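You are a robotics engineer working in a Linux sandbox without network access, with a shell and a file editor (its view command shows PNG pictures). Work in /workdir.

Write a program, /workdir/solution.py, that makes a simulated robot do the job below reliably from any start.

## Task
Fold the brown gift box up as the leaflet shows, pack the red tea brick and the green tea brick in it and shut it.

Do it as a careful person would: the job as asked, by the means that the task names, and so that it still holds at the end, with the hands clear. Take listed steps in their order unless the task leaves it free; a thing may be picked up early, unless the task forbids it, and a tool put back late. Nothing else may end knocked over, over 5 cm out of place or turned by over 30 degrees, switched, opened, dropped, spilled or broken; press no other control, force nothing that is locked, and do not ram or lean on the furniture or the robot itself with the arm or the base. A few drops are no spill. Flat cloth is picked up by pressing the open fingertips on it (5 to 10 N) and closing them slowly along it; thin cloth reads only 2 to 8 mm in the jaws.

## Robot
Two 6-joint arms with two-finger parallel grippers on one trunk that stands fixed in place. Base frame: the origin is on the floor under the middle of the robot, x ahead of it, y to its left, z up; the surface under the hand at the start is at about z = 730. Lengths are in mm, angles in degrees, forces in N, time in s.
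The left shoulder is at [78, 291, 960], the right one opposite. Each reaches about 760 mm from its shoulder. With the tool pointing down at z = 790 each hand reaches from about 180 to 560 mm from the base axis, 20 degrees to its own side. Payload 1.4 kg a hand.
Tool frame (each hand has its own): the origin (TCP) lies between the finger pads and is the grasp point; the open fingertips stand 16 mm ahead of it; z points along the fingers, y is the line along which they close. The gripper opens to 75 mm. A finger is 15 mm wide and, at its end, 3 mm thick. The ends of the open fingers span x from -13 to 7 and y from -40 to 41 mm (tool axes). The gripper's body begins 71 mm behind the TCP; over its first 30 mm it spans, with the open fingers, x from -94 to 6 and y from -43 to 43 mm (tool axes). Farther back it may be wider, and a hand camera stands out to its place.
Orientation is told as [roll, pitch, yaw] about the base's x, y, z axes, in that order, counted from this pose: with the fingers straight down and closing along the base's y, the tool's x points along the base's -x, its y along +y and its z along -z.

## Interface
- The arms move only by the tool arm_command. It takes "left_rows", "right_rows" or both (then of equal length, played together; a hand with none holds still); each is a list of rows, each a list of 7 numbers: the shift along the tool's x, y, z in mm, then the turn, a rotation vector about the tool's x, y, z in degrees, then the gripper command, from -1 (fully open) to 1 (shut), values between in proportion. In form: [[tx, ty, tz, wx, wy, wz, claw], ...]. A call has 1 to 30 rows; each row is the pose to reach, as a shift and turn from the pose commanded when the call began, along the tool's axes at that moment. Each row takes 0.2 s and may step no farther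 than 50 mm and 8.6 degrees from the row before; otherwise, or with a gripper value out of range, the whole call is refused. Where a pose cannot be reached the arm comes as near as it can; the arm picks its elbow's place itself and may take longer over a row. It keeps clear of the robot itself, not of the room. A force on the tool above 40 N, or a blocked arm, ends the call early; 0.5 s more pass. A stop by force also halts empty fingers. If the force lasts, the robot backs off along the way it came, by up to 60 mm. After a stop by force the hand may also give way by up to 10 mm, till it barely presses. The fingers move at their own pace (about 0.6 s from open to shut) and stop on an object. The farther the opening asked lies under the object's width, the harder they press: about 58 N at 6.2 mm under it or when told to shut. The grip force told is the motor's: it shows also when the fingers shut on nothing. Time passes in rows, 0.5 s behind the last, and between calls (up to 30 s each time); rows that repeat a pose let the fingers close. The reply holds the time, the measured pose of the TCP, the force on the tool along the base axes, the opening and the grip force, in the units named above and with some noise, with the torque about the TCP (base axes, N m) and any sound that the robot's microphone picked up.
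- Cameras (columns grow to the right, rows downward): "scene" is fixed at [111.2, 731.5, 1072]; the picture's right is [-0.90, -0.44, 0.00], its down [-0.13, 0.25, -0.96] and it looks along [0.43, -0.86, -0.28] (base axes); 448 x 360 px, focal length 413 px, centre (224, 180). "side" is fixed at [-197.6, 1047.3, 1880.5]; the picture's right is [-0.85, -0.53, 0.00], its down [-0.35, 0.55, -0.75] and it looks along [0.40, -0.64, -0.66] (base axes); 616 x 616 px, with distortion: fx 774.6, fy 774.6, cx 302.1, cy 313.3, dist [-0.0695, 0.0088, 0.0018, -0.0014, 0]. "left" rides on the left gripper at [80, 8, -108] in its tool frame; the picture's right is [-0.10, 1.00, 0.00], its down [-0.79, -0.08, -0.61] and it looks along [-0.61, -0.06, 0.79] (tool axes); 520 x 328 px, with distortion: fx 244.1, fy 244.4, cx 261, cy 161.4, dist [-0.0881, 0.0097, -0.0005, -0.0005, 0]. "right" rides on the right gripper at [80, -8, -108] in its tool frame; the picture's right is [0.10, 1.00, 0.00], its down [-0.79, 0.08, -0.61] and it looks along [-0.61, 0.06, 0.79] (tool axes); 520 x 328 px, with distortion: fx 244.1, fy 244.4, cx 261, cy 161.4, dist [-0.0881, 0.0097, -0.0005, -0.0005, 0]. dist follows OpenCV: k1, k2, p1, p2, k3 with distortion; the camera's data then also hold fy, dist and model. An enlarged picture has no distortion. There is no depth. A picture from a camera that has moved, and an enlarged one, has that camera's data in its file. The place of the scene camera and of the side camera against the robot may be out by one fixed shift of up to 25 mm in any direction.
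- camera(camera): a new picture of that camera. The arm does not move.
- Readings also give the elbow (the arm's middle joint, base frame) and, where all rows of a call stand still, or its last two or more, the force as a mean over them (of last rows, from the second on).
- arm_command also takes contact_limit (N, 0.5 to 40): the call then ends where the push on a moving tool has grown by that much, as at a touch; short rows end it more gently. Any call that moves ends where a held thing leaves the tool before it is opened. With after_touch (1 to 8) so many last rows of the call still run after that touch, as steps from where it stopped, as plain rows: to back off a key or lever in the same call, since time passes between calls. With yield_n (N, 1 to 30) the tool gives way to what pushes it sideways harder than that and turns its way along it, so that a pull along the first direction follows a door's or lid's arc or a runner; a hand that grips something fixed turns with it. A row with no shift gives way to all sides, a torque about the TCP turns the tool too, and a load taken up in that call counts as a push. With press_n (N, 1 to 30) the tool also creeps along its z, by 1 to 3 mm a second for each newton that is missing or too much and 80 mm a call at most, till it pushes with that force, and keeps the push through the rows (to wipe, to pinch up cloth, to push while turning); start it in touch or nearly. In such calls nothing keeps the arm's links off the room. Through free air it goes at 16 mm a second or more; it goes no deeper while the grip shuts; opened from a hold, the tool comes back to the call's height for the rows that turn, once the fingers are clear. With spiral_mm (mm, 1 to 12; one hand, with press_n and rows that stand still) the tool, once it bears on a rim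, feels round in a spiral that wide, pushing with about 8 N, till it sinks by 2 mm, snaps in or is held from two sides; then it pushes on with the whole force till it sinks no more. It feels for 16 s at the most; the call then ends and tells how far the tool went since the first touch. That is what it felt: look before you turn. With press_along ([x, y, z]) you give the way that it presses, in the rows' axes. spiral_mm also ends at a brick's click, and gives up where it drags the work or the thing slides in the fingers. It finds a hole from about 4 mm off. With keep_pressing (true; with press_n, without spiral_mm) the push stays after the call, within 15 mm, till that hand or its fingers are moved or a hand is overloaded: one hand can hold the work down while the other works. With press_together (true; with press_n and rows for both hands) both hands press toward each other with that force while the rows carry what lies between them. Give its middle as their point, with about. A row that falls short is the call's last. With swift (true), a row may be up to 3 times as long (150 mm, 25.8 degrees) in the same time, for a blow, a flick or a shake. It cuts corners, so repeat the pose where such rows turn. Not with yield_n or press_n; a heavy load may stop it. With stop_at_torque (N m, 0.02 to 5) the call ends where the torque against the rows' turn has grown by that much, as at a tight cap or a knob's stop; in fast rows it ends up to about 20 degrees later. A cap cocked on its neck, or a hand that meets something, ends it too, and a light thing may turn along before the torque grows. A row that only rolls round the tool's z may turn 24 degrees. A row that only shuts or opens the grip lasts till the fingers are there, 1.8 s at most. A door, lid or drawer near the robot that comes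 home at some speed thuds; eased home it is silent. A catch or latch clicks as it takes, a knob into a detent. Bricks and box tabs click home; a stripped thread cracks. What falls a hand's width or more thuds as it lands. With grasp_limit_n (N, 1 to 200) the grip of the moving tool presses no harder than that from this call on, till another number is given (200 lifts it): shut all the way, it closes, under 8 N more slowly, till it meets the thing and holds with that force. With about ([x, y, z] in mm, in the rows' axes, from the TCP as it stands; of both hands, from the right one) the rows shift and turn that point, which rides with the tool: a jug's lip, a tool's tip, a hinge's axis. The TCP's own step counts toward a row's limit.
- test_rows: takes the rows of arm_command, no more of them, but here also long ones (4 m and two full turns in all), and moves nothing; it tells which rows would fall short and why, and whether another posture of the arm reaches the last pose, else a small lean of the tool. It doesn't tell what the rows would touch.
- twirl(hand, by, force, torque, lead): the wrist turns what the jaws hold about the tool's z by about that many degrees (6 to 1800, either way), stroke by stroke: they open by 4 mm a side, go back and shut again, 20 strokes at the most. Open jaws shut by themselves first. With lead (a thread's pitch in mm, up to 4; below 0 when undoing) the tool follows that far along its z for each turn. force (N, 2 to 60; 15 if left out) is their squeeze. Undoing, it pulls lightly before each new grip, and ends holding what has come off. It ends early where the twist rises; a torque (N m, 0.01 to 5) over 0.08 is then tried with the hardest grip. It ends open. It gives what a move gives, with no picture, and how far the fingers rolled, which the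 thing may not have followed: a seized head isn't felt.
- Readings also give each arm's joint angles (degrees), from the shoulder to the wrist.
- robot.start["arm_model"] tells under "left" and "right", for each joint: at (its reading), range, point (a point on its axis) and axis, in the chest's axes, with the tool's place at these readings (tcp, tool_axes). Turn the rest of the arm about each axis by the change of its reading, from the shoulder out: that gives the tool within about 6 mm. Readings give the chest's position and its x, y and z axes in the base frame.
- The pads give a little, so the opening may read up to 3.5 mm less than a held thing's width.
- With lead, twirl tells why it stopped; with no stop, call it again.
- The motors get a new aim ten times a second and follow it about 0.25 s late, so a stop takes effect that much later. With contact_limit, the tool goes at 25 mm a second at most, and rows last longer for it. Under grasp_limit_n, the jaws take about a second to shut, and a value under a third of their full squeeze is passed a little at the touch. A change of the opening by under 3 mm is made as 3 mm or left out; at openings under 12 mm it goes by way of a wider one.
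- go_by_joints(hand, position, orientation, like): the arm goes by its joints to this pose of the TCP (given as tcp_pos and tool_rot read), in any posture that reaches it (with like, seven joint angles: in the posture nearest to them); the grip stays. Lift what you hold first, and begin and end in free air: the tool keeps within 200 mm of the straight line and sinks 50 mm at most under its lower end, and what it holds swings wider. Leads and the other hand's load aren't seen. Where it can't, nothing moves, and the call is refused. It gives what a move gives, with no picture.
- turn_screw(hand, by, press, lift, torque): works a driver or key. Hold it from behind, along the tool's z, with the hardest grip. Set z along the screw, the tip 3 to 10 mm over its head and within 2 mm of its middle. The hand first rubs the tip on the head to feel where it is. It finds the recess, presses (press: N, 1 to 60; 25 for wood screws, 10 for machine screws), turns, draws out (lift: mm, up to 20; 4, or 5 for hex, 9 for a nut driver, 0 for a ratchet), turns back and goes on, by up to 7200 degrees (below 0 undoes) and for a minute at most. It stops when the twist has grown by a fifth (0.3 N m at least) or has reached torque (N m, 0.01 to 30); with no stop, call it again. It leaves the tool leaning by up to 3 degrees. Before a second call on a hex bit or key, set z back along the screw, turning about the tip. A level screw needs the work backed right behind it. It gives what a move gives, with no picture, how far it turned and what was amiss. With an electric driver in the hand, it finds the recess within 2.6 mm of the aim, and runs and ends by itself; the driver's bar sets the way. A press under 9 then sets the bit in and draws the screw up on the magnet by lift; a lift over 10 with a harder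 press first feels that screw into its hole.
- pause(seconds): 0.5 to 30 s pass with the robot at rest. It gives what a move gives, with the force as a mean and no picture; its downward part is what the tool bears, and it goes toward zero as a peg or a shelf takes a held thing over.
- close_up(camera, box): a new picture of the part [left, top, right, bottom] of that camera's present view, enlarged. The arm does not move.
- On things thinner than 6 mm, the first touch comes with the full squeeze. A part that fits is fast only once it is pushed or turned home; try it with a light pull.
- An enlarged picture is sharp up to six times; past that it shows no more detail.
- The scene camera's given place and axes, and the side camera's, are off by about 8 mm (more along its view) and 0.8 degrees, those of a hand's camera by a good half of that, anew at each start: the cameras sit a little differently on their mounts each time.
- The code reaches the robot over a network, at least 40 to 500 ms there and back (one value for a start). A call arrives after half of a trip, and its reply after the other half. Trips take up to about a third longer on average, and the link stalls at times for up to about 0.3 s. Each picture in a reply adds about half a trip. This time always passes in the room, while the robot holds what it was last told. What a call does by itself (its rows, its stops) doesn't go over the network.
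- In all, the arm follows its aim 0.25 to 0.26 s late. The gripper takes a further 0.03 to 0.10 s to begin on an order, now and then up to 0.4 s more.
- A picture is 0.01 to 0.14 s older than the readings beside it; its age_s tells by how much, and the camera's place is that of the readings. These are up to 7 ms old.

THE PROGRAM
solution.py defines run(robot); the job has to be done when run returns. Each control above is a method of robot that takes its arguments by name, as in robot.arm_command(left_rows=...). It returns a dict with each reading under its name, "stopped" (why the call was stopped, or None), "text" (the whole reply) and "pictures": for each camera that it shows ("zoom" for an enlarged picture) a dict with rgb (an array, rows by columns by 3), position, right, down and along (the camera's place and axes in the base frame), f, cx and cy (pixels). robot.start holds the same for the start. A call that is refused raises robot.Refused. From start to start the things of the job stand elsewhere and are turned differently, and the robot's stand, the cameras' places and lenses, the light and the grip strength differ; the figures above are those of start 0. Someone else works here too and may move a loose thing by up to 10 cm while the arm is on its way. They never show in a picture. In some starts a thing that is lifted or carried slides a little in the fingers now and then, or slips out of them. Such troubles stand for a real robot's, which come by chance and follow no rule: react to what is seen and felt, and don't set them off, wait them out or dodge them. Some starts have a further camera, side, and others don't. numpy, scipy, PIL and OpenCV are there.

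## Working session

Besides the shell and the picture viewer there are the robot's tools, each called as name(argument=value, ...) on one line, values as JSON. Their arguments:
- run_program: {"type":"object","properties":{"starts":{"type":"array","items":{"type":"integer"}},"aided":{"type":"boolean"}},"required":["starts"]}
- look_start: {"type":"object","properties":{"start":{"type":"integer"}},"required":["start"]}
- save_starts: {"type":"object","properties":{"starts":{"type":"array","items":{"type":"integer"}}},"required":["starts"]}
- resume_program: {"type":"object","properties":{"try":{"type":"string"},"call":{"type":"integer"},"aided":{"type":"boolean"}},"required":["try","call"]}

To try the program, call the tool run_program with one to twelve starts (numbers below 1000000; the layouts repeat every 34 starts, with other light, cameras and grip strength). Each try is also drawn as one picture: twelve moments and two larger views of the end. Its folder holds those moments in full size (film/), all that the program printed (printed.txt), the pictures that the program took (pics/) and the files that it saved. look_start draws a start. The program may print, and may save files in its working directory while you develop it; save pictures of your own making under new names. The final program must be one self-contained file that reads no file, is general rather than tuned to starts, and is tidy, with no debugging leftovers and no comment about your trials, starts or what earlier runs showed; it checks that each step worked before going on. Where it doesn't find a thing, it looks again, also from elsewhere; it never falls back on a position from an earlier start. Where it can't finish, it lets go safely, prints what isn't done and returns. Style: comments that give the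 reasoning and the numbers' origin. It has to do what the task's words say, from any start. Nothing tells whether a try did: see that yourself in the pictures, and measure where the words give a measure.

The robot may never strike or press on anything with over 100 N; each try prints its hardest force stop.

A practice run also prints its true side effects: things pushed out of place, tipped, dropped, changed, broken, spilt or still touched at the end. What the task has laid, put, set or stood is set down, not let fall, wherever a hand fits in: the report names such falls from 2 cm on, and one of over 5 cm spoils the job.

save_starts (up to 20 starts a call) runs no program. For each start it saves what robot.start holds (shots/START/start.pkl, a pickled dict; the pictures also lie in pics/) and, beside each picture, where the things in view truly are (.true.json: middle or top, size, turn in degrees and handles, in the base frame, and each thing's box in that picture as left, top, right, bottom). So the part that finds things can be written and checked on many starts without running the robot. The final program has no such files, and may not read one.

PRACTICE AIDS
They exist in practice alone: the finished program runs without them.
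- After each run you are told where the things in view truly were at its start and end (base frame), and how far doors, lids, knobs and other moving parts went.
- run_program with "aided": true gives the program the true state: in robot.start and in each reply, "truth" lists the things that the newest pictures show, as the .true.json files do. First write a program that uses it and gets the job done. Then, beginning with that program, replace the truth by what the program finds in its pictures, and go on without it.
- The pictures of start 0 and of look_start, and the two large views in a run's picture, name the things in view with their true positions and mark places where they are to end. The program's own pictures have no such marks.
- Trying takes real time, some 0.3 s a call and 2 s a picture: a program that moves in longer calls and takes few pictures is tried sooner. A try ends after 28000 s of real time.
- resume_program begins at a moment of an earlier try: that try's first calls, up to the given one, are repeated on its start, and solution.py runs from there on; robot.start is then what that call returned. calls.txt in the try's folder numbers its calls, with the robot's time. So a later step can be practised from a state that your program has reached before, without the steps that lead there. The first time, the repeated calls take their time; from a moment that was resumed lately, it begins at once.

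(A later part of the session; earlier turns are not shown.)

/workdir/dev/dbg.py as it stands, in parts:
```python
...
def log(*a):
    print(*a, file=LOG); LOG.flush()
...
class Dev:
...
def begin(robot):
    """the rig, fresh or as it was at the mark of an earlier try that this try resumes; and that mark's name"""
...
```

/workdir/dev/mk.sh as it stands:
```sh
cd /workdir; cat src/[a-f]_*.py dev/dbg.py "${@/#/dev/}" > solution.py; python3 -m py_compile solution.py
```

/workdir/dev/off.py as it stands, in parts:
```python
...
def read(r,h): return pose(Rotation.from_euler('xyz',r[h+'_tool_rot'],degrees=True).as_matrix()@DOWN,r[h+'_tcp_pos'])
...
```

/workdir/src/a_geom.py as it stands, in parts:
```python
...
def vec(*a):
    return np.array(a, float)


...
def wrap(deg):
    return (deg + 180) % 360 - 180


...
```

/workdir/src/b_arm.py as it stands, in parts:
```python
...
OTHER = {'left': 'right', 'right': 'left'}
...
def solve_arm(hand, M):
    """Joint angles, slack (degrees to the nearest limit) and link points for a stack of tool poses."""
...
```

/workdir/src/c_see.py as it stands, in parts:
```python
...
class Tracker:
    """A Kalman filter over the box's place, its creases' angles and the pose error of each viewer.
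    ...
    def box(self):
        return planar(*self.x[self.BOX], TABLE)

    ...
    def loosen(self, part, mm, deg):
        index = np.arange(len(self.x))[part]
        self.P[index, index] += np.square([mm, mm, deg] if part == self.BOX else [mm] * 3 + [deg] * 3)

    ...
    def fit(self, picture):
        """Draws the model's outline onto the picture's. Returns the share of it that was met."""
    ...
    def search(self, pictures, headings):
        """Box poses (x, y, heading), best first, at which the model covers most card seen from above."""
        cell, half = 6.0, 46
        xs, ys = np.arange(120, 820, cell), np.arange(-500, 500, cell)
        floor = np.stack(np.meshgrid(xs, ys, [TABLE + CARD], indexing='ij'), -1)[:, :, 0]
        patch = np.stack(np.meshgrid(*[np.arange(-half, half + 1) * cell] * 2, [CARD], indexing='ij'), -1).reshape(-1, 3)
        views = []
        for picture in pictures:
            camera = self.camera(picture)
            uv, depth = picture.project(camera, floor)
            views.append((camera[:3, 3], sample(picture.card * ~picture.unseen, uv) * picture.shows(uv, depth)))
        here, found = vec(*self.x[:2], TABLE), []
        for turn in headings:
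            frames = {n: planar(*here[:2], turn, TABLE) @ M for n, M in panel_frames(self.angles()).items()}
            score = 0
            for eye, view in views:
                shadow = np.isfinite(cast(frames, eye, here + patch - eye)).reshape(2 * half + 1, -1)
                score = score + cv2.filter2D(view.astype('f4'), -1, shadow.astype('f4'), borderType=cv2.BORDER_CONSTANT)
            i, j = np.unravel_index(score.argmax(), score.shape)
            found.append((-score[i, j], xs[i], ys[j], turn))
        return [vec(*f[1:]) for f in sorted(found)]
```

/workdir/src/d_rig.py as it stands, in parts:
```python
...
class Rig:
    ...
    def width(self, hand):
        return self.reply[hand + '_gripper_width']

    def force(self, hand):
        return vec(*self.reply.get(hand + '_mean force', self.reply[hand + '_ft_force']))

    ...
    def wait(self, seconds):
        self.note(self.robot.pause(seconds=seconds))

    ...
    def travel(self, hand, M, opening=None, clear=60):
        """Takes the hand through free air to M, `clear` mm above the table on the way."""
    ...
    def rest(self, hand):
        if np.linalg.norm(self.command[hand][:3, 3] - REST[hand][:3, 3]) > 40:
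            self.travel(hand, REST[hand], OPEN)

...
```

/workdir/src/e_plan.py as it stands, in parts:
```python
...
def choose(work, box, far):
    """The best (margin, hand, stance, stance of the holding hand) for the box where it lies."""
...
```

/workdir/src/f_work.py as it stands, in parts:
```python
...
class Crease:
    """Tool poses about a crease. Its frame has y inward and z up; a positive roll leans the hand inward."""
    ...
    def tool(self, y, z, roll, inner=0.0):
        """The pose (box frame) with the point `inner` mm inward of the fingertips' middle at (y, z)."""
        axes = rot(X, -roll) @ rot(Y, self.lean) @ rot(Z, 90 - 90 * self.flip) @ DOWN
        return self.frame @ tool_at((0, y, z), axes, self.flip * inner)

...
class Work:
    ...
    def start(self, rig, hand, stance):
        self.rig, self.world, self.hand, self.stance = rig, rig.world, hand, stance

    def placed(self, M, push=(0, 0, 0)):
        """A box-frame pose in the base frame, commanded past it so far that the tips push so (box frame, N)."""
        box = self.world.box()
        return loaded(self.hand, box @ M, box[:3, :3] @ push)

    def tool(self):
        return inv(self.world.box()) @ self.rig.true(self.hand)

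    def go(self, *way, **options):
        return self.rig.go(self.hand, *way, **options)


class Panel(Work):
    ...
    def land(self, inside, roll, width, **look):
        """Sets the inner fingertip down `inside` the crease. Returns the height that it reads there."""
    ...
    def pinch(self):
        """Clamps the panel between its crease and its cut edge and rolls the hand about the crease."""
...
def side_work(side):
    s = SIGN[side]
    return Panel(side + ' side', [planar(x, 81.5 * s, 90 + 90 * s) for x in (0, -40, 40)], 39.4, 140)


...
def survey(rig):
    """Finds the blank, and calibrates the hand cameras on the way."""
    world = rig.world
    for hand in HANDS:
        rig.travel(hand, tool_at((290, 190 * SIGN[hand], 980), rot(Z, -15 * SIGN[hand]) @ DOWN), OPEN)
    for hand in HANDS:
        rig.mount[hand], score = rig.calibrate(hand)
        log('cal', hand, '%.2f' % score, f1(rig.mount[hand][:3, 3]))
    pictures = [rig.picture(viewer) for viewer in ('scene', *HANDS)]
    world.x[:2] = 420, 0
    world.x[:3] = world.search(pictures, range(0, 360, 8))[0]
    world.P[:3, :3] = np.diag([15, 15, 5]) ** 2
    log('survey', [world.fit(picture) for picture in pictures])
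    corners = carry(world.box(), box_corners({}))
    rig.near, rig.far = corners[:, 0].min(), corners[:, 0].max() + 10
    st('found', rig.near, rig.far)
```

run_program(starts=[8,5,6], aided=true)

```text
start 8: the program ran to its end; ended at 207 s after 98 calls; force stops 3, the hardest at 48 N; side effects: none; picture: runs/020_start8/film.png
truly, at the start (base frame, mm): brown gift box middle [395.0, 29.0, 731.0], turned -81.0 degrees; red tea brick middle [366.0, 298.0, 741.0], turned 68.0 degrees; brown gift box inside top [397.0, 29.0, 733.0], turned -81.0 degrees; green tea brick middle [455.0, -181.0, 741.0], turned 143.0 degrees; brown gift box left front ear middle [292.0, 114.0, 731.0], turned to -0.0 degrees (shut 90.0, open 0.0); brown gift box left side middle [379.0, 128.0, 731.0], turned to 0.0 degrees (shut 90.0, open 0.0); brown gift box front wall middle [310.0, 14.0, 731.0], turned to -0.0 degrees (shut 90.0, open 0.0); brown gift box wall top middle [288.0, 11.0, 731.0], turned to -0.0 degrees (shut 90.0, open 0.0); brown gift box inner wall middle [265.0, 7.0, 731.0], turned to 0.0 degrees (shut 90.0, open 0.0); brown gift box left back ear middle [463.0, 142.0, 731.0], turned to 0.0 degrees (shut 90.0, open 0.0); brown gift box back wall middle [480.0, 43.0, 731.0], turned to -0.0 degrees (shut 90.0, open 0.0); brown gift box right front ear middle [326.0, -85.0, 731.0], turned to -0.0 degrees (shut 90.0, open 0.0); brown gift box right side middle [412.0, -71.0, 731.0], turned to 0.0 degrees (shut 90.0, open 0.0); brown gift box left lid wing middle [548.0, 147.0, 731.0], turned to 0.0 degrees (shut 90.0, open 0.0); brown gift box lid middle [560.0, 56.0, 731.0], turned to 0.0 degrees (shut 90.0, open 0.0); brown gift box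 right back ear middle [496.0, -57.0, 731.0], turned to 0.0 degrees (shut 90.0, open 0.0)
truly, at the end (base frame, mm): brown gift box middle [402.0, 14.0, 731.0], turned -79.0 degrees; red tea brick middle [366.0, 298.0, 741.0], turned 68.0 degrees; brown gift box inside top [404.0, 14.0, 733.0], turned -79.0 degrees; green tea brick middle [455.0, -181.0, 741.0], turned 143.0 degrees; brown gift box left side middle [383.0, 113.0, 735.0], turned to 9.9 degrees (shut 90.0, open 0.0); brown gift box left front ear middle [297.0, 96.0, 735.0], turned to 0.1 degrees (shut 90.0, open 0.0); brown gift box front wall middle [318.0, -2.0, 732.0], turned to 0.4 degrees (shut 90.0, open 0.0); brown gift box wall top middle [295.0, -7.0, 732.0], turned to -0.0 degrees (shut 90.0, open 0.0); brown gift box inner wall middle [273.0, -11.0, 732.0], turned to -0.0 degrees (shut 90.0, open 0.0); brown gift box left back ear middle [467.0, 129.0, 735.0], turned to 0.2 degrees (shut 90.0, open 0.0); brown gift box back wall middle [487.0, 31.0, 732.0], turned to 0.0 degrees (shut 90.0, open 0.0); brown gift box right side middle [422.0, -85.0, 732.0], turned to 0.2 degrees (shut 90.0, open 0.0); brown gift box right front ear middle [336.0, -102.0, 732.0], turned to 0.4 degrees (shut 90.0, open 0.0); brown gift box left lid wing middle [552.0, 136.0, 732.0], turned to 0.2 degrees (shut 90.0, open 0.0); brown gift box right back ear middle [506.0, -68.0, 732.0], turned to 0.5 degrees (shut 90.0, open 0.0); brown gift box lid middle [567.0, 46.0, 732.0], turned to -0.0 degrees (shut 90.0, open 0.0)
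truly, parts that move: brown gift box left front ear turns from 90 (shut) to 0 (open) degrees: -0 at the start, -0 to 0.1 on the way, 0.1 at the end; brown gift box left side turns from 90 (shut) to 0 (open) degrees: 0 at the start, 0 to 25.8 on the way, 9.9 at the end; brown gift box front wall turns from 90 (shut) to 0 (open) degrees: -0 at the start, -0 to 0.5 on the way, 0.4 at the end; brown gift box wall top turns from 90 (shut) to 0 (open) degrees: -0 at the start, -0 to -0 on the way, -0 at the end; brown gift box inner wall turns from 90 (shut) to 0 (open) degrees: 0 at the start, 0 to 0 on the way, -0 at the end; brown gift box left back ear turns from 90 (shut) to 0 (open) degrees: 0 at the start, 0 to 0.2 on the way, 0.2 at the end; brown gift box back wall turns from 90 (shut) to 0 (open) degrees: -0 at the start, -0 to 0.2 on the way, 0 at the end; brown gift box right front ear turns from 90 (shut) to 0 (open) degrees: -0 at the start, -0 to 0.5 on the way, 0.4 at the end

start 5: the program ran to its end; ended at 173 s after 98 calls; force stops 1, the hardest at 40 N; side effects: none; picture: runs/020_start5/film.png
truly, at the start (base frame, mm): brown gift box middle [352.0, -46.0, 731.0], turned -94.0 degrees; red tea brick middle [380.0, 186.0, 741.0], turned -176.0 degrees; brown gift box inside top [354.0, -46.0, 733.0], turned -94.0 degrees; green tea brick middle [411.0, -259.0, 741.0], turned -85.0 degrees; brown gift box right front ear middle [258.0, -141.0, 731.0], turned to -0.0 degrees (shut 90.0, open 0.0); brown gift box right side middle [345.0, -147.0, 731.0], turned to 0.0 degrees (shut 90.0, open 0.0); brown gift box front wall middle [266.0, -40.0, 731.0], turned to -0.0 degrees (shut 90.0, open 0.0); brown gift box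 wall top middle [243.0, -39.0, 731.0], turned to -0.0 degrees (shut 90.0, open 0.0); brown gift box right back ear middle [430.0, -153.0, 731.0], turned to 0.0 degrees (shut 90.0, open 0.0); brown gift box inner wall middle [221.0, -37.0, 731.0], turned to 0.0 degrees (shut 90.0, open 0.0); brown gift box back wall middle [438.0, -52.0, 731.0], turned to -0.0 degrees (shut 90.0, open 0.0); brown gift box right lid wing middle [515.0, -149.0, 731.0], turned to 0.0 degrees (shut 90.0, open 0.0); brown gift box left front ear middle [272.0, 61.0, 731.0], turned to -0.0 degrees (shut 90.0, open 0.0); brown gift box left side middle [359.0, 55.0, 731.0], turned to 0.0 degrees (shut 90.0, open 0.0); brown gift box lid middle [519.0, -58.0, 731.0], turned to 0.0 degrees (shut 90.0, open 0.0); brown gift box left back ear middle [444.0, 48.0, 731.0], turned to 0.0 degrees (shut 90.0, open 0.0)
truly, at the end (base frame, mm): brown gift box middle [357.0, -53.0, 731.0], turned -94.0 degrees; red tea brick middle [380.0, 186.0, 741.0], turned -176.0 degrees; brown gift box inside top [359.0, -53.0, 733.0], turned -94.0 degrees; green tea brick middle [411.0, -259.0, 741.0], turned -85.0 degrees; brown gift box left side middle [362.0, 34.0, 750.0], turned to 72.4 degrees (shut 90.0, open 0.0); brown gift box left front ear middle [275.0, 39.0, 750.0], turned to 0.9 degrees (shut 90.0, open 0.0); brown gift box left back ear middle [448.0, 29.0, 750.0], turned to 0.1 degrees (shut 90.0, open 0.0); brown gift box front wall middle [271.0, -48.0, 732.0], turned to 0.3 degrees (shut 90.0, open 0.0); brown gift box back wall middle [443.0, -58.0, 732.0], turned to 0.0 degrees (shut 90.0, open 0.0); brown gift box wall top middle [248.0, -46.0, 732.0], turned to -0.0 degrees (shut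 90.0, open 0.0); brown gift box right side middle [352.0, -139.0, 751.0], turned to 75.7 degrees (shut 90.0, open 0.0); brown gift box inner wall middle [225.0, -45.0, 732.0], turned to -0.0 degrees (shut 90.0, open 0.0); brown gift box right front ear middle [264.0, -134.0, 750.0], turned to -0.3 degrees (shut 90.0, open 0.0); brown gift box right back ear middle [437.0, -144.0, 750.0], turned to 0.2 degrees (shut 90.0, open 0.0); brown gift box left lid wing middle [532.0, 28.0, 732.0], turned to 0.0 degrees (shut 90.0, open 0.0); brown gift box lid middle [524.0, -63.0, 732.0], turned to -0.1 degrees (shut 90.0, open 0.0)
truly, parts that move: brown gift box right front ear turns from 90 (shut) to 0 (open) degrees: -0 at the start, -0.3 to -0 on the way, -0.3 at the end; brown gift box right side turns from 90 (shut) to 0 (open) degrees: 0 at the start, 0 to 129.8 on the way, 75.7 at the end; brown gift box front wall turns from 90 (shut) to 0 (open) degrees: -0 at the start, -0 to 1.8 on the way, 0.3 at the end; brown gift box wall top turns from 90 (shut) to 0 (open) degrees: -0 at the start, -0 to -0 on the way, -0 at the end; brown gift box right back ear turns from 90 (shut) to 0 (open) degrees: 0 at the start, 0 to 0.2 on the way, 0.2 at the end; brown gift box inner wall turns from 90 (shut) to 0 (open) degrees: 0 at the start, 0 to 0 on the way, -0 at the end; brown gift box back wall turns from 90 (shut) to 0 (open) degrees: -0 at the start, -0.7 to 0.3 on the way, 0 at the end; brown gift box right lid wing turns from 90 (shut) to 0 (open) degrees: 0 at the start, 0 to 0 on the way, 0 at the end

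start 6: the program ran to its end; ended at 6 s after 7 calls; force stops 0; side effects: none; picture: runs/020_start6/film.png
truly, at the start (base frame, mm): brown gift box middle [438.0, -6.0, 731.0], turned -83.0 degrees; red tea brick middle [466.0, 278.0, 741.0], turned 69.0 degrees; brown gift box inside top [440.0, -5.0, 733.0], turned -83.0 degrees; green tea brick middle [524.0, -189.0, 741.0], turned 30.0 degrees; brown gift box left front ear middle [340.0, 84.0, 731.0], turned to -0.0 degrees (shut 90.0, open 0.0); brown gift box inner wall middle [308.0, -21.0, 731.0], turned to 0.0 degrees (shut 90.0, open 0.0); brown gift box wall top middle [330.0, -18.0, 731.0], turned to -0.0 degrees (shut 90.0, open 0.0); brown gift box front wall middle [353.0, -16.0, 731.0], turned to -0.0 degrees (shut 90.0, open 0.0); brown gift box left side middle [427.0, 95.0, 731.0], turned to 0.0 degrees (shut 90.0, open 0.0); brown gift box right front ear middle [363.0, -116.0, 731.0], turned to -0.0 degrees (shut 90.0, open 0.0); brown gift box left back ear middle [512.0, 104.0, 731.0], turned to 0.0 degrees (shut 90.0, open 0.0); brown gift box right side middle [450.0, -106.0, 731.0], turned to 0.0 degrees (shut 90.0, open 0.0); brown gift box back wall middle [524.0, 4.0, 731.0], turned to -0.0 degrees (shut 90.0, open 0.0); brown gift box right back ear middle [535.0, -96.0, 731.0], turned to 0.0 degrees (shut 90.0, open 0.0); brown gift box left lid wing middle [596.0, 105.0, 731.0], turned to 0.0 degrees (shut 90.0, open 0.0)
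truly, at the end (base frame, mm): brown gift box middle [438.0, -6.0, 731.0], turned -83.0 degrees; red tea brick middle [466.0, 278.0, 741.0], turned 69.0 degrees; brown gift box inside top [440.0, -5.0, 733.0], turned -83.0 degrees; green tea brick middle [524.0, -189.0, 741.0], turned 30.0 degrees; brown gift box right front ear middle [363.0, -116.0, 731.0], turned to -0.0 degrees (shut 90.0, open 0.0); brown gift box left front ear middle [340.0, 84.0, 731.0], turned to -0.0 degrees (shut 90.0, open 0.0); brown gift box left side middle [427.0, 95.0, 731.0], turned to 0.0 degrees (shut 90.0, open 0.0); brown gift box inner wall middle [308.0, -21.0, 731.0], turned to 0.0 degrees (shut 90.0, open 0.0); brown gift box wall top middle [330.0, -18.0, 731.0], turned to -0.0 degrees (shut 90.0, open 0.0); brown gift box right side middle [450.0, -106.0, 731.0], turned to 0.0 degrees (shut 90.0, open 0.0); brown gift box front wall middle [353.0, -16.0, 731.0], turned to -0.0 degrees (shut 90.0, open 0.0); brown gift box left back ear middle [512.0, 104.0, 731.0], turned to 0.0 degrees (shut 90.0, open 0.0); brown gift box right back ear middle [535.0, -96.0, 731.0], turned to 0.0 degrees (shut 90.0, open 0.0); brown gift box back wall middle [524.0, 4.0, 731.0], turned to -0.0 degrees (shut 90.0, open 0.0); brown gift box left lid wing middle [596.0, 105.0, 731.0], turned to 0.0 degrees (shut 90.0, open 0.0); brown gift box right lid wing middle [618.0, -77.0, 731.0], turned to 0.0 degrees (shut 90.0, open 0.0)
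truly, parts that move: brown gift box left front ear turns from 90 (shut) to 0 (open) degrees: -0 at the start, -0 to -0 on the way, -0 at the end; brown gift box inner wall turns from 90 (shut) to 0 (open) degrees: 0 at the start, 0 to 0 on the way, 0 at the end; brown gift box wall top turns from 90 (shut) to 0 (open) degrees: -0 at the start, -0 to -0 on the way, -0 at the end; brown gift box front wall turns from 90 (shut) to 0 (open) degrees: -0 at the start, -0 to -0 on the way, -0 at the end; brown gift box left side turns from 90 (shut) to 0 (open) degrees: 0 at the start, 0 to 0 on the way, 0 at the end; brown gift box right front ear turns from 90 (shut) to 0 (open) degrees: -0 at the start, -0 to -0 on the way, -0 at the end; brown gift box left back ear turns from 90 (shut) to 0 (open) degrees: 0 at the start, 0 to 0 on the way, 0 at the end; brown gift box right side turns from 90 (shut) to 0 (open) degrees: 0 at the start, 0 to 0 on the way, 0 at the end
```

```bash
cd /workdir; cat runs/020_start5/log.txt; head -50 runs/020_start8/log.txt; cat runs/020_start6/log.txt; head -12 runs/020_start5/calls.txt
```

```text
cal left 0.36 [-1.5 0.1 5.5]
cal right 0.48 [-1.4 2.1 -2.7]
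survey [0.847972972972973, 0.8571428571428571, 0.848605577689243]
found c7 t4 B[352 -46]-4 196.80344809233705 626.0672002723184
== mark survey call 7
right side 12.333333333333334 right 1 -8
  look right c10 met0.86 box[353.8 -42.7 355.9] err[1.8 -2.7 -0.6 -2.5 -0.2 -0.8]
land [1.2 1.6 -0.0] [4.1 3.4] [-2 -2 19]
shut c16 t21 r:F[1 -3 25] w41.1 g14 B[351 -50]-4 [-3.6 1.3]
roll15 c17 t24 r:F[1 -3 16] w40.5 g9 B[351 -50]-4 RS=21 [-0.6 1.0]
roll30 c18 t26 r:F[-1 -5 11] w34.7 g14 B[351 -49]-4 RS=34 [-4.6 0.8]
roll42 c19 t28 r:F[-3 -5 10] w34.0 g10 B[351 -46]-3 RS=45 [-2.4 0.7]
pinched c23 t34 r:F[1 1 -0] w56.4 g0 B[351 -46]-3 RS=20
== mark right side pinched call 23
  look right c25 met0.77 box[354.7 -43.5 356.2] err[0.5 -1.7 -1.4 -2.2 1.1 -0.8] RS=15/20
table c27 t39 r:F[0 -11 20] w22.1 g0 B[351 -46]-3 [-51.4 3.1]
under c31 t45 r:F[-1 -0 1] w22.4 g0 B[351 -46]-3 [-33.9 5.4] [-33.1 5.3] [1.3 -0.9 -1.6]
bit c33 t47 r:F[-1 -3 8] w2.4 g51 B[351 -36]-3 RS=48
aligned c34 t50 r:F[1 -0 -1] w2.0 g51 B[352 -41]-4 tilt1 RS=52 LS=1
swung c35 t54 r:F[-1 -1 1] w2.0 g51 B[355 -39]-3 tilt2 RS=102 FW=2 LFE=2
bitten c38 t59 r:F[0 0 -1] w29.9 g0 B[354 -47]-4 RS=54 FW=1
== mark right side bitten call 38
  look right c40 met0.73 box[353.2 -44.0 355.5] err[0.5 -1.5 0.7 -2.9 -0.4 -0.8] RS=54/54
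land [-0.1 2.1 -0.0] [47.0 3.6] [-2 -4 16]
sq90 c46 t71 r:F[1 -2 23] w49.6 g0 B[354 -47]-4 RS=94 w50 [45.2 2.2] [-2.9 14.1]
sq120 c47 t75 r:F[0 0 21] w41.8 g0 B[354 -47]-4 RS=114 w42 [45.2 1.3] [8.8 21.7]
sq140.0 c48 t76 r:F[1 3 20] w33.3 g0 B[354 -47]-4 RS=130 w33 [42.6 1.9] [13.3 17.7]
held c49 t83 r:F[1 3 20] w33.3 g0 B[354 -47]-4
  look right c53 met0.79 box[353.4 -43.0 355.6] err[0.5 -1.4 0.1 -3.0 -0.6 -0.8] RS=76/76
squeezed c53 t87 r:F[1 -0 -0] w61.5 g0 B[354 -47]-4 RS=76
== mark right side call 53
left side 6.090795908257064 left -1 15
  look left c56 met0.88 box[354.4 -41.2 356.1] err[-4.1 8.6 -0.6 -2.5 0.3 1.2]
land [2.5 0.2 -0.0] [3.9 3.8] [-2 0 15]
shut c62 t103 l:F[1 3 25] w42.5 g9 B[354 -43]-4 [-2.4 1.0]
roll15 c63 t106 l:F[0 2 24] w41.5 g12 B[354 -44]-4 LS=23 [0.7 4.4]
roll30 c64 t109 l:F[1 2 18] w34.7 g11 B[354 -44]-4 LS=38 [-3.7 7.3]
roll42 c65 t111 l:F[1 -0 17] w34.7 g10 B[354 -44]-4 LS=49 [-1.5 8.0]
pinched c69 t116 l:F[1 -1 -2] w56.8 g0 B[354 -43]-4 LS=22
== mark left side pinched call 69
  look left c71 met0.58 box[354.1 -40.6 356.4] err[-4.0 7.9 1.7 -2.6 -0.1 0.9] LS=16/22
table c73 t122 l:F[-3 7 14] w21.8 g0 B[354 -43]-4 LS=19 [-51.8 0.8]
under c76 t127 l:F[-1 1 1] w21.8 g0 B[354 -44]-4 [-33.2 3.1] [-32.6 2.8] [0.9 0.3 -1.1]
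bit c78 t129 l:F[-1 2 7] w3.1 g44 B[351 -56]-7 LS=43
aligned c79 t131 l:F[-0 0 -1] w2.0 g39 B[352 -51]-6 tilt1 LS=51
swung c80 t136 l:F[-1 -1 9] w2.0 g38 B[356 -61]-5 LS=102
bitten c83 t142 l:F[-1 -2 -1] w30.3 g0 B[358 -51]-4 LS=54
== mark left side bitten call 83
  look left c85 met0.87 box[356.6 -44.0 356.1] err[-5.1 9.2 0.2 -2.0 0.6 1.0] LS=55/54
land [2.4 -1.0 -0.0] [48.3 5.1] [-2 2 12]
sq90 c91 t155 l:F[1 2 25] w50.0 g0 B[358 -51]-4 LS=98 w50 [46.7 4.8] [-1.9 16.6]
  # 92 ['stopped in row 12 (left hand): the force on the tool passed its limit at 40 N (the readings are from after the stop); the commanded pose is now the measured one']
sq120 c92 t157 l:F[2 -3 7] w41.5 g1 B[358 -51]-4 LS=118 w42 [45.2 10.6] [8.5 29.9]
sq140.0 c93 t162 l:F[2 -3 25] w34.7 g0 B[358 -53]-4 LFE=1 LS=123 w33 [42.7 5.5] [12.4 22.2]
held c94 t168 l:F[2 -3 25] w34.7 g0 B[357 -52]-4
  look left c98 met0.84 box[356.6 -46.6 356.4] err[-4.9 9.3 -0.8 -1.9 0.6 0.9] LS=73/72
squeezed c98 t173 l:F[1 0 -1] w60.5 g0 B[357 -53]-4 LS=72
== mark left side call 98
cal left 0.39 [2.2 -3.8 2.2]
cal right 0.37 [-9.0 -3.1 -1.8]
survey [0.8729096989966555, 0.8346774193548387, 0.84375]
found c7 t4 B[395 29]9 239.64610916526777 675.2408657836962
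== mark survey call 7
right side 10.0 right 1 -15
  look right c10 met0.84 box[400.9 21.0 9.1] err[2.8 -17.6 0.2 -3.3 -0.0 -0.7]
land [-0.2 0.6 -0.0] [3.9 6.1] [-3 -1 22]
shut c15 t27 r:F[-0 -2 26] w34.5 g10 B[396 25]10 [-9.3 2.9]
roll15 c16 t31 r:F[-0 0 16] w17.7 g0 B[396 25]10 [-7.4 3.3]
roll30 c17 t34 r:F[-1 -1 10] w0.0 g4 B[396 23]10 [-8.1 3.5]
roll42 c18 t36 r:F[-1 -4 8] w0.0 g4 B[396 24]10 [-6.9 2.8]
pinched c22 t43 r:F[2 0 -1] w56.1 g0 B[395 29]9
== mark right side pinched call 22
  look right c24 met0.83 box[401.4 19.4 9.3] err[2.0 -16.0 1.1 -3.5 0.7 -0.9] RS=5/0
table c26 t50 r:F[-4 -11 18] w21.9 g0 B[395 29]9 [-52.4 5.3]
under c30 t57 r:F[-0 -0 0] w22.2 g0 B[395 31]9 [-40.0 7.5] [-38.8 8.0] [1.7 0.6 -0.2]
bit c32 t59 r:F[-0 -0 1] w0.0 g0 B[395 34]9
aligned c33 t62 r:F[0 -0 -1] w0.0 g0 B[395 34]9
swung c34 t67 r:F[-1 -1 0] w0.0 g0 B[395 34]9
bitten c37 t73 r:F[-0 1 -1] w30.0 g0 B[395 34]9
== mark right side bitten call 37
  look right c39 met0.82 box[399.3 22.2 8.9] err[2.7 -16.8 1.2 -4.1 -0.3 -0.8] RS=39/0
land [-0.7 2.3 -0.0] [47.6 4.9] [-0 -3 14]
sq90 c45 t88 r:F[0 -2 24] w49.2 g0 B[395 32]9 w50 [42.7 3.1] [-5.0 15.3]
sq120 c46 t92 r:F[-0 0 23] w41.1 g0 B[395 32]9 w42 [42.8 2.7] [7.2 23.3]
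sq140.0 c47 t93 r:F[1 3 24] w32.1 g0 B[395 31]9 w33 [40.4 2.8] [12.4 18.5]
held c48 t100 r:F[1 2 23] w32.1 g0 B[395 31]9
  look right c52 met0.84 box[398.9 19.9 8.9] err[2.9 -16.2 -0.9 -4.3 -0.6 -0.9] RS=51/0
squeezed c52 t106 r:F[2 1 -1] w60.6 g0 B[394 32]9
== mark right side call 52
left side 6.301136964690471 left -1 15
  look left c55 met0.59 box[400.5 24.6 8.1] err[2.7 2.6 8.5 -1.2 2.1 0.6] RS=43/0
  # 59 ['stopped in row 5 (left hand): the force on the tool passed its limit at 47 N (the readings are from after the stop); the commanded pose is now the measured one']
land [4.9 0.3 -0.0] [6.5 14.3] [-2 3 18]
shut c61 t126 l:F[-1 4 31] w47.1 g14 B[395 32]9 [2.7 9.1]
roll15 c62 t129 l:F[-2 -1 28] w45.9 g8 B[395 32]9 LS=26 [4.5 9.5]
roll30 c63 t132 l:F[-1 -1 16] w33.0 g0 B[395 31]9 LS=16 [-3.7 8.4]
roll42 c64 t134 l:F[-1 3 5] w0.0 g5 B[397 33]8 LS=10 [-4.1 7.3]
pinched c68 t141 l:F[0 -1 -1] w55.2 g0 B[393 35]7
== mark left side pinched call 68
  look left c70 met0.40 box[402.1 25.1 7.3] err[0.9 2.4 8.3 -1.8 2.5 1.0] LS=8/10 RS=41/0
  # 71 ['stopped in row 3 (left hand): the force on the tool passed its limit at 48 N (the readings are from after the stop); the commanded pose is now the measured one']
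  # 72 ['stopped in row 5 (left hand): the force on the tool passed its limit at 44 N (the readings are from after the stop); the commanded pose is now the measured one']
table c72 t148 l:F[-1 3 4] w21.9 g0 B[393 35]7 [-55.2 15.7]
under c76 t155 l:F[-1 1 1] w22.2 g0 B[396 28]9 [-38.4 17.9] [-37.9 17.3] [3.8 -1.1 -1.2]
bit c78 t158 l:F[-0 1 1] w0.0 g0 B[402 14]11
aligned c79 t161 l:F[0 -1 -2] w0.0 g0 B[402 14]11
swung c80 t166 l:F[-1 1 0] w0.0 g0 B[402 14]11
bitten c83 t172 l:F[1 -1 -1] w30.0 g0 B[402 14]11
cal left 0.54 [-0.6 -1.5 0.9]
cal right 0.46 [-2.3 4.1 3.1]
survey [0.4864864864864865, 0.5020242914979757, 0.4232558139534884]
found c7 t4 B[438 -6]7 298.258976276892 732.8494166286279
== mark survey call 7
left side -26.515974916522794 right 1 -15
right side -30.654878651608783 left -1 15
1 2.4 s arm_command
2 3.8 s arm_command
3 3.9 s close_up
4 4.1 s close_up
5 4.3 s camera
6 4.4 s camera
7 4.5 s camera
8 10.1 s arm_command
9 12.5 s arm_command
10 12.5 s camera
11 14.0 s arm_command
12 15.0 s arm_command
```

```bash
cd /workdir
python3 - <<'E'
s=open('/workdir/src/f_work.py').read()
s=s.replace("""    world.x[:3] = world.search(pictures, range(0, 360, 8))[0]
    world.P[:3, :3] = np.diag([15, 15, 5]) ** 2
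    log('survey', [world.fit(picture) for picture in pictures])
""","""    log('survey', world.find(pictures, range(0, 360, 8)))
""")
open('/workdir/src/f_work.py','w').write(s)
s=open('/workdir/src/c_see.py').read()
s=s.replace('''        return [vec(*f[1:]) for f in sorted(found)]
''','''        return [vec(*f[1:]) for f in sorted(found)]

    def find(self, pictures, headings):
        """Finds the box anew. Its two ends look alike, so the best few unlike headings are all fitted."""
        before, tried = (self.x.copy(), self.P.copy()), []
        for guess in self.search(pictures, headings):
            if len(tried) < 3 and all(abs(wrap(guess[2] - other[1][2])) > 15 for other in tried):
                self.x, self.P = before[0].copy(), before[1].copy()
                self.x[self.BOX], self.P[self.BOX], self.P[:, self.BOX] = guess, 0, 0
                self.loosen(self.BOX, 15, 5)
                tried.append((np.mean([self.fit(picture) for picture in pictures]), self.x, self.P))
        met, self.x, self.P = max(tried, key=lambda t: t[0])
        return met
''')
open('/workdir/src/c_see.py','w').write(s)
E
cat > dev/x2.py <<'E'
def run(robot):
    rig, at = begin(robot)
    survey(rig)
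    rng = np.random.default_rng(int(rig.world.x[0]))
    works = [side_work('left'), side_work('right')]
    works.sort(key=lambda w: -choose(w, rig.world.box(), rig.far)[0])
    w = works[0]; m, hand, stance, _ = choose(w, rig.world.box(), rig.far)
    rig.rest(OTHER[hand]); w.start(rig, hand, stance); c0 = stance.crease; L = w.length
    for lean in (0, 15, -15):
        c = stance.crease = Crease(c0.frame, c0.flip, lean)
        if solve_arm(hand, rig.world.box() @ c.tool(0, 0, 15))[1] < 3: continue
        rig.travel(hand, w.placed(c.tool(5, 40, -5, 26)), 52)
        for trial in range(9):
            pre, r0, press, clamp = rng.choice([1, 5]), rng.choice([-3.5, -5, -6.5]), rng.choice([20, 28]), rng.choice([9, 13, 19])
            floor = w.land(pre + 3, r0, L + pre + 7)
            at = lambda roll, width, force, above=0, y=pre: w.placed(c.tool(y, floor + above, roll, width / 2), -force * Z)
            w.go(at(r0, L + pre + 7, press * .6, y=pre + 3), step=3, hold=0)
            w.go((at(r0, L + pre, press), L + pre), step=1.5, hold=1, grasp_limit_n=200); w0 = rig.width(hand); g0 = rig.reply[hand + '_grasp_force']; f = rig.force(hand)[2]
            w.go((at(r0, L + pre, press), 0), at(r0, L + pre, press), at(13, L + pre - 2, press), turn=2.5, hold=0, grasp_limit_n=int(clamp))
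            out = []
            for k in range(4):
                out.append(f"{Dev.truth[w.name]['now']:.0f}/{rig.width(hand):.0f}")
                if rig.width(hand) < 25: break
                fz = rig.force(hand)[2]; rig.wait(1.5)
            log(f"TRIAL lean{lean * c0.flip} pre{pre} r0{r0} press{press} clamp{clamp} | w{w0} g{g0:.0f} F{f:.0f}>{fz:.0f} |", *out)
            w.go((at(0, L + pre + 7, 0, 3), L + pre + 7), at(r0, L + pre + 7, 0, 30), grasp_limit_n=200)
            rig.world.loosen(Tracker.BOX, 2, 0.5)
            log('   rest', Dev.truth[w.name]['now'])
E
bash dev/mk.sh x2.py
```

```text
(no output)
```

run_program(starts=[8,6,18], aided=true)

```text
start 8: the program crashed; ended at 34 s after 17 calls; force stops 0; side effects: gift box right side is still touched; picture: runs/021_start8/film.png
truly, at the start (base frame, mm): brown gift box middle [395.0, 29.0, 731.0], turned -81.0 degrees; red tea brick middle [366.0, 298.0, 741.0], turned 68.0 degrees; brown gift box inside top [397.0, 29.0, 733.0], turned -81.0 degrees; green tea brick middle [455.0, -181.0, 741.0], turned 143.0 degrees; brown gift box left front ear middle [292.0, 114.0, 731.0], turned to -0.0 degrees (shut 90.0, open 0.0); brown gift box left side middle [379.0, 128.0, 731.0], turned to 0.0 degrees (shut 90.0, open 0.0); brown gift box front wall middle [310.0, 14.0, 731.0], turned to -0.0 degrees (shut 90.0, open 0.0); brown gift box wall top middle [288.0, 11.0, 731.0], turned to -0.0 degrees (shut 90.0, open 0.0); brown gift box inner wall middle [265.0, 7.0, 731.0], turned to 0.0 degrees (shut 90.0, open 0.0); brown gift box left back ear middle [463.0, 142.0, 731.0], turned to 0.0 degrees (shut 90.0, open 0.0); brown gift box back wall middle [480.0, 43.0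, 731.0], turned to -0.0 degrees (shut 90.0, open 0.0); brown gift box right front ear middle [326.0, -85.0, 731.0], turned to -0.0 degrees (shut 90.0, open 0.0); brown gift box right side middle [412.0, -71.0, 731.0], turned to 0.0 degrees (shut 90.0, open 0.0); brown gift box left lid wing middle [548.0, 147.0, 731.0], turned to 0.0 degrees (shut 90.0, open 0.0); brown gift box lid middle [560.0, 56.0, 731.0], turned to 0.0 degrees (shut 90.0, open 0.0); brown gift box right back ear middle [496.0, -57.0, 731.0], turned to 0.0 degrees (shut 90.0, open 0.0)
truly, at the end (base frame, mm): brown gift box middle [395.0, 24.0, 731.0], turned -80.0 degrees; red tea brick middle [366.0, 298.0, 741.0], turned 68.0 degrees; brown gift box inside top [397.0, 24.0, 733.0], turned -80.0 degrees; green tea brick middle [455.0, -181.0, 741.0], turned 143.0 degrees; brown gift box right side middle [413.0, -75.0, 731.0], turned to 0.0 degrees (shut 90.0, open 0.0); brown gift box right back ear middle [497.0, -60.0, 732.0], turned to 0.2 degrees (shut 90.0, open 0.0); brown gift box right front ear middle [327.0, -91.0, 732.0], turned to 0.1 degrees (shut 90.0, open 0.0); brown gift box back wall middle [480.0, 40.0, 731.0], turned to 0.0 degrees (shut 90.0, open 0.0); brown gift box front wall middle [310.0, 8.0, 732.0], turned to 0.0 degrees (shut 90.0, open 0.0); brown gift box wall top middle [288.0, 4.0, 732.0], turned to -0.0 degrees (shut 90.0, open 0.0); brown gift box inner wall middle [265.0, 0.0, 732.0], turned to -0.0 degrees (shut 90.0, open 0.0); brown gift box right lid wing middle [578.0, -35.0, 731.0], turned to 0.0 degrees (shut 90.0, open 0.0); brown gift box lid middle [559.0, 54.0, 731.0], turned to -0.0 degrees (shut 90.0, open 0.0); brown gift box left side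 middle [377.0, 124.0, 732.0], turned to -0.0 degrees (shut 90.0, open 0.0); brown gift box left back ear middle [461.0, 139.0, 732.0], turned to 0.0 degrees (shut 90.0, open 0.0); brown gift box left front ear middle [291.0, 107.0, 732.0], turned to -0.0 degrees (shut 90.0, open 0.0)
truly, parts that move: brown gift box left front ear turns from 90 (shut) to 0 (open) degrees: -0 at the start, -0 to -0 on the way, -0 at the end; brown gift box left side turns from 90 (shut) to 0 (open) degrees: 0 at the start, 0 to 0 on the way, -0 at the end; brown gift box front wall turns from 90 (shut) to 0 (open) degrees: -0 at the start, -0 to -0 on the way, 0 at the end; brown gift box wall top turns from 90 (shut) to 0 (open) degrees: -0 at the start, -0 to -0 on the way, -0 at the end; brown gift box inner wall turns from 90 (shut) to 0 (open) degrees: 0 at the start, 0 to 0 on the way, -0 at the end; brown gift box left back ear turns from 90 (shut) to 0 (open) degrees: 0 at the start, 0 to 0 on the way, 0 at the end; brown gift box back wall turns from 90 (shut) to 0 (open) degrees: -0 at the start, -0 to -0 on the way, 0 at the end; brown gift box right front ear turns from 90 (shut) to 0 (open) degrees: -0 at the start, -0 to 0.1 on the way, 0.1 at the end
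Traceback (most recent call last):
  File "solution.py", line 1113, in run
    log(f"TRIAL lean{lean * c0.flip} pre{pre} r0{r0} press{press} clamp{clamp} | w{w0} g{g0:.0f} F{f:.0f}>{fz:.0f} |", *out)
                                                                                                           ^^
UnboundLocalError: cannot access local variable 'fz' where it is not associated with a value

start 6: the program crashed; ended at 29 s after 17 calls; force stops 0; side effects: gift box right side is still touched; picture: runs/021_start6/film.png
truly, at the start (base frame, mm): brown gift box middle [438.0, -6.0, 731.0], turned -83.0 degrees; red tea brick middle [466.0, 278.0, 741.0], turned 69.0 degrees; brown gift box inside top [440.0, -5.0, 733.0], turned -83.0 degrees; green tea brick middle [524.0, -189.0, 741.0], turned 30.0 degrees; brown gift box left front ear middle [340.0, 84.0, 731.0], turned to -0.0 degrees (shut 90.0, open 0.0); brown gift box inner wall middle [308.0, -21.0, 731.0], turned to 0.0 degrees (shut 90.0, open 0.0); brown gift box wall top middle [330.0, -18.0, 731.0], turned to -0.0 degrees (shut 90.0, open 0.0); brown gift box front wall middle [353.0, -16.0, 731.0], turned to -0.0 degrees (shut 90.0, open 0.0); brown gift box left side middle [427.0, 95.0, 731.0], turned to 0.0 degrees (shut 90.0, open 0.0); brown gift box right front ear middle [363.0, -116.0, 731.0], turned to -0.0 degrees (shut 90.0, open 0.0); brown gift box left back ear middle [512.0, 104.0, 731.0], turned to 0.0 degrees (shut 90.0, open 0.0); brown gift box right side middle [450.0, -106.0, 731.0], turned to 0.0 degrees (shut 90.0, open 0.0); brown gift box back wall middle [524.0, 4.0, 731.0], turned to -0.0 degrees (shut 90.0, open 0.0); brown gift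 box right back ear middle [535.0, -96.0, 731.0], turned to 0.0 degrees (shut 90.0, open 0.0); brown gift box left lid wing middle [596.0, 105.0, 731.0], turned to 0.0 degrees (shut 90.0, open 0.0)
truly, at the end (base frame, mm): brown gift box middle [439.0, -9.0, 732.0], turned -83.0 degrees; red tea brick middle [466.0, 278.0, 741.0], turned 69.0 degrees; brown gift box inside top [440.0, -9.0, 733.0], turned -83.0 degrees; green tea brick middle [524.0, -189.0, 741.0], turned 30.0 degrees; brown gift box right side middle [451.0, -110.0, 731.0], turned to 0.1 degrees (shut 90.0, open 0.0); brown gift box right front ear middle [364.0, -120.0, 732.0], turned to 0.4 degrees (shut 90.0, open 0.0); brown gift box front wall middle [353.0, -19.0, 732.0], turned to 0.1 degrees (shut 90.0, open 0.0); brown gift box wall top middle [330.0, -22.0, 732.0], turned to -0.0 degrees (shut 90.0, open 0.0); brown gift box right back ear middle [535.0, -99.0, 732.0], turned to 0.2 degrees (shut 90.0, open 0.0); brown gift box inner wall middle [308.0, -25.0, 732.0], turned to -0.0 degrees (shut 90.0, open 0.0); brown gift box back wall middle [524.0, 1.0, 732.0], turned to 0.0 degrees (shut 90.0, open 0.0); brown gift box left side middle [426.0, 91.0, 732.0], turned to -0.0 degrees (shut 90.0, open 0.0); brown gift box left front ear middle [340.0, 81.0, 732.0], turned to -0.0 degrees (shut 90.0, open 0.0); brown gift box right lid wing middle [618.0, -80.0, 732.0], turned to 0.1 degrees (shut 90.0, open 0.0); brown gift box lid middle [605.0, 11.0, 732.0], turned to 0.0 degrees (shut 90.0, open 0.0); brown gift box left back ear middle [511.0, 101.0, 732.0], turned to 0.0 degrees (shut 90.0, open 0.0)
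truly, parts that move: brown gift box left front ear turns from 90 (shut) to 0 (open) degrees: -0 at the start, -0 to -0 on the way, -0 at the end; brown gift box inner wall turns from 90 (shut) to 0 (open) degrees: 0 at the start, 0 to 0 on the way, -0 at the end; brown gift box wall top turns from 90 (shut) to 0 (open) degrees: -0 at the start, -0 to -0 on the way, -0 at the end; brown gift box front wall turns from 90 (shut) to 0 (open) degrees: -0 at the start, -0 to 0.1 on the way, 0.1 at the end; brown gift box left side turns from 90 (shut) to 0 (open) degrees: 0 at the start, 0 to 0 on the way, -0 at the end; brown gift box right front ear turns from 90 (shut) to 0 (open) degrees: -0 at the start, -0 to 0.4 on the way, 0.4 at the end; brown gift box left back ear turns from 90 (shut) to 0 (open) degrees: 0 at the start, 0 to 0 on the way, 0 at the end; brown gift box right side turns from 90 (shut) to 0 (open) degrees: 0 at the start, 0 to 0.1 on the way, 0.1 at the end
Traceback (most recent call last):
  File "solution.py", line 1113, in run
    log(f"TRIAL lean{lean * c0.flip} pre{pre} r0{r0} press{press} clamp{clamp} | w{w0} g{g0:.0f} F{f:.0f}>{fz:.0f} |", *out)
                                                                                                           ^^
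UnboundLocalError: cannot access local variable 'fz' where it is not associated with a value

start 18: the program ran to its end; ended at 702 s after 352 calls; force stops 0; side effects: none; picture: runs/021_start18/film.png
truly, at the start (base frame, mm): brown gift box middle [388.0, 52.0, 731.0], turned -85.0 degrees; red tea brick middle [470.0, 234.0, 741.0], turned -154.0 degrees; brown gift box inside top [390.0, 52.0, 733.0], turned -85.0 degrees; green tea brick middle [463.0, -224.0, 741.0], turned 119.0 degrees; brown gift box right front ear middle [311.0, -56.0, 731.0], turned to -0.0 degrees (shut 90.0, open 0.0); brown gift box left side middle [379.0, 153.0, 731.0], turned to 0.0 degrees (shut 90.0, open 0.0); brown gift box left front ear middle [292.0, 145.0, 731.0], turned to -0.0 degrees (shut 90.0, open 0.0); brown gift box right side middle [398.0, -49.0, 731.0], turned to 0.0 degrees (shut 90.0, open 0.0); brown gift box left back ear middle [464.0, 160.0, 731.0], turned to 0.0 degrees (shut 90.0, open 0.0); brown gift box front wall middle [302.0, 44.0, 731.0], turned to -0.0 degrees (shut 90.0, open 0.0); brown gift box wall top middle [280.0, 42.0, 731.0], turned to -0.0 degrees (shut 90.0, open 0.0); brown gift box inner wall middle [257.0, 40.0, 731.0], turned to 0.0 degrees (shut 90.0, open 0.0); brown gift box right back ear middle [483.0, -40.0, 731.0], turned to 0.0 degrees (shut 90.0, open 0.0); brown gift box back wall middle [474.0, 60.0, 731.0], turned to -0.0 degrees (shut 90.0, open 0.0); brown gift box left lid wing middle [549.0, 159.0, 731.0], turned to 0.0 degrees (shut 90.0, open 0.0); brown gift box lid middle [555.0, 67.0, 731.0], turned to 0.0 degrees (shut 90.0, open 0.0)
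truly, at the end (base frame, mm): brown gift box middle [354.0, 95.0, 731.0], turned -94.0 degrees; red tea brick middle [474.0, 248.0, 741.0], turned -148.0 degrees; brown gift box inside top [356.0, 95.0, 733.0], turned -94.0 degrees; green tea brick middle [463.0, -224.0, 741.0], turned 119.0 degrees; brown gift box left side middle [361.0, 195.0, 737.0], turned to 15.0 degrees (shut 90.0, open 0.0); brown gift box left back ear middle [447.0, 189.0, 737.0], turned to 1.2 degrees (shut 90.0, open 0.0); brown gift box left front ear middle [274.0, 201.0, 737.0], turned to 0.0 degrees (shut 90.0, open 0.0); brown gift box back wall middle [440.0, 89.0, 732.0], turned to 0.1 degrees (shut 90.0, open 0.0); brown gift box front wall middle [268.0, 101.0, 732.0], turned to 0.4 degrees (shut 90.0, open 0.0); brown gift box wall top middle [245.0, 103.0, 732.0], turned to -0.0 degrees (shut 90.0, open 0.0); brown gift box left lid wing middle [530.0, 174.0, 732.0], turned to 0.2 degrees (shut 90.0, open 0.0); brown gift box inner wall middle [223.0, 105.0, 732.0], turned to -0.0 degrees (shut 90.0, open 0.0); brown gift box lid middle [521.0, 83.0, 732.0], turned to -0.1 degrees (shut 90.0, open 0.0); brown gift box right side middle [347.0, -6.0, 732.0], turned to 0.0 degrees (shut 90.0, open 0.0); brown gift box right back ear middle [432.0, -12.0, 732.0], turned to 0.0 degrees (shut 90.0, open 0.0); brown gift box right front ear middle [260.0, 1.0, 732.0], turned to 0.3 degrees (shut 90.0, open 0.0)
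truly, parts that move: brown gift box right front ear turns from 90 (shut) to 0 (open) degrees: -0 at the start, -0 to 0.3 on the way, 0.3 at the end; brown gift box left side turns from 90 (shut) to 0 (open) degrees: 0 at the start, 0 to 34.4 on the way, 15 at the end; brown gift box left front ear turns from 90 (shut) to 0 (open) degrees: -0 at the start, -0 to 0.1 on the way, 0 at the end; brown gift box right side turns from 90 (shut) to 0 (open) degrees: 0 at the start, 0 to 0 on the way, 0 at the end; brown gift box left back ear turns from 90 (shut) to 0 (open) degrees: 0 at the start, 0 to 1.5 on the way, 1.2 at the end; brown gift box front wall turns from 90 (shut) to 0 (open) degrees: -0 at the start, -0 to 0.5 on the way, 0.4 at the end; brown gift box wall top turns from 90 (shut) to 0 (open) degrees: -0 at the start, -0 to -0 on the way, -0 at the end; brown gift box inner wall turns from 90 (shut) to 0 (open) degrees: 0 at the start, 0 to 0 on the way, -0 at the end
```

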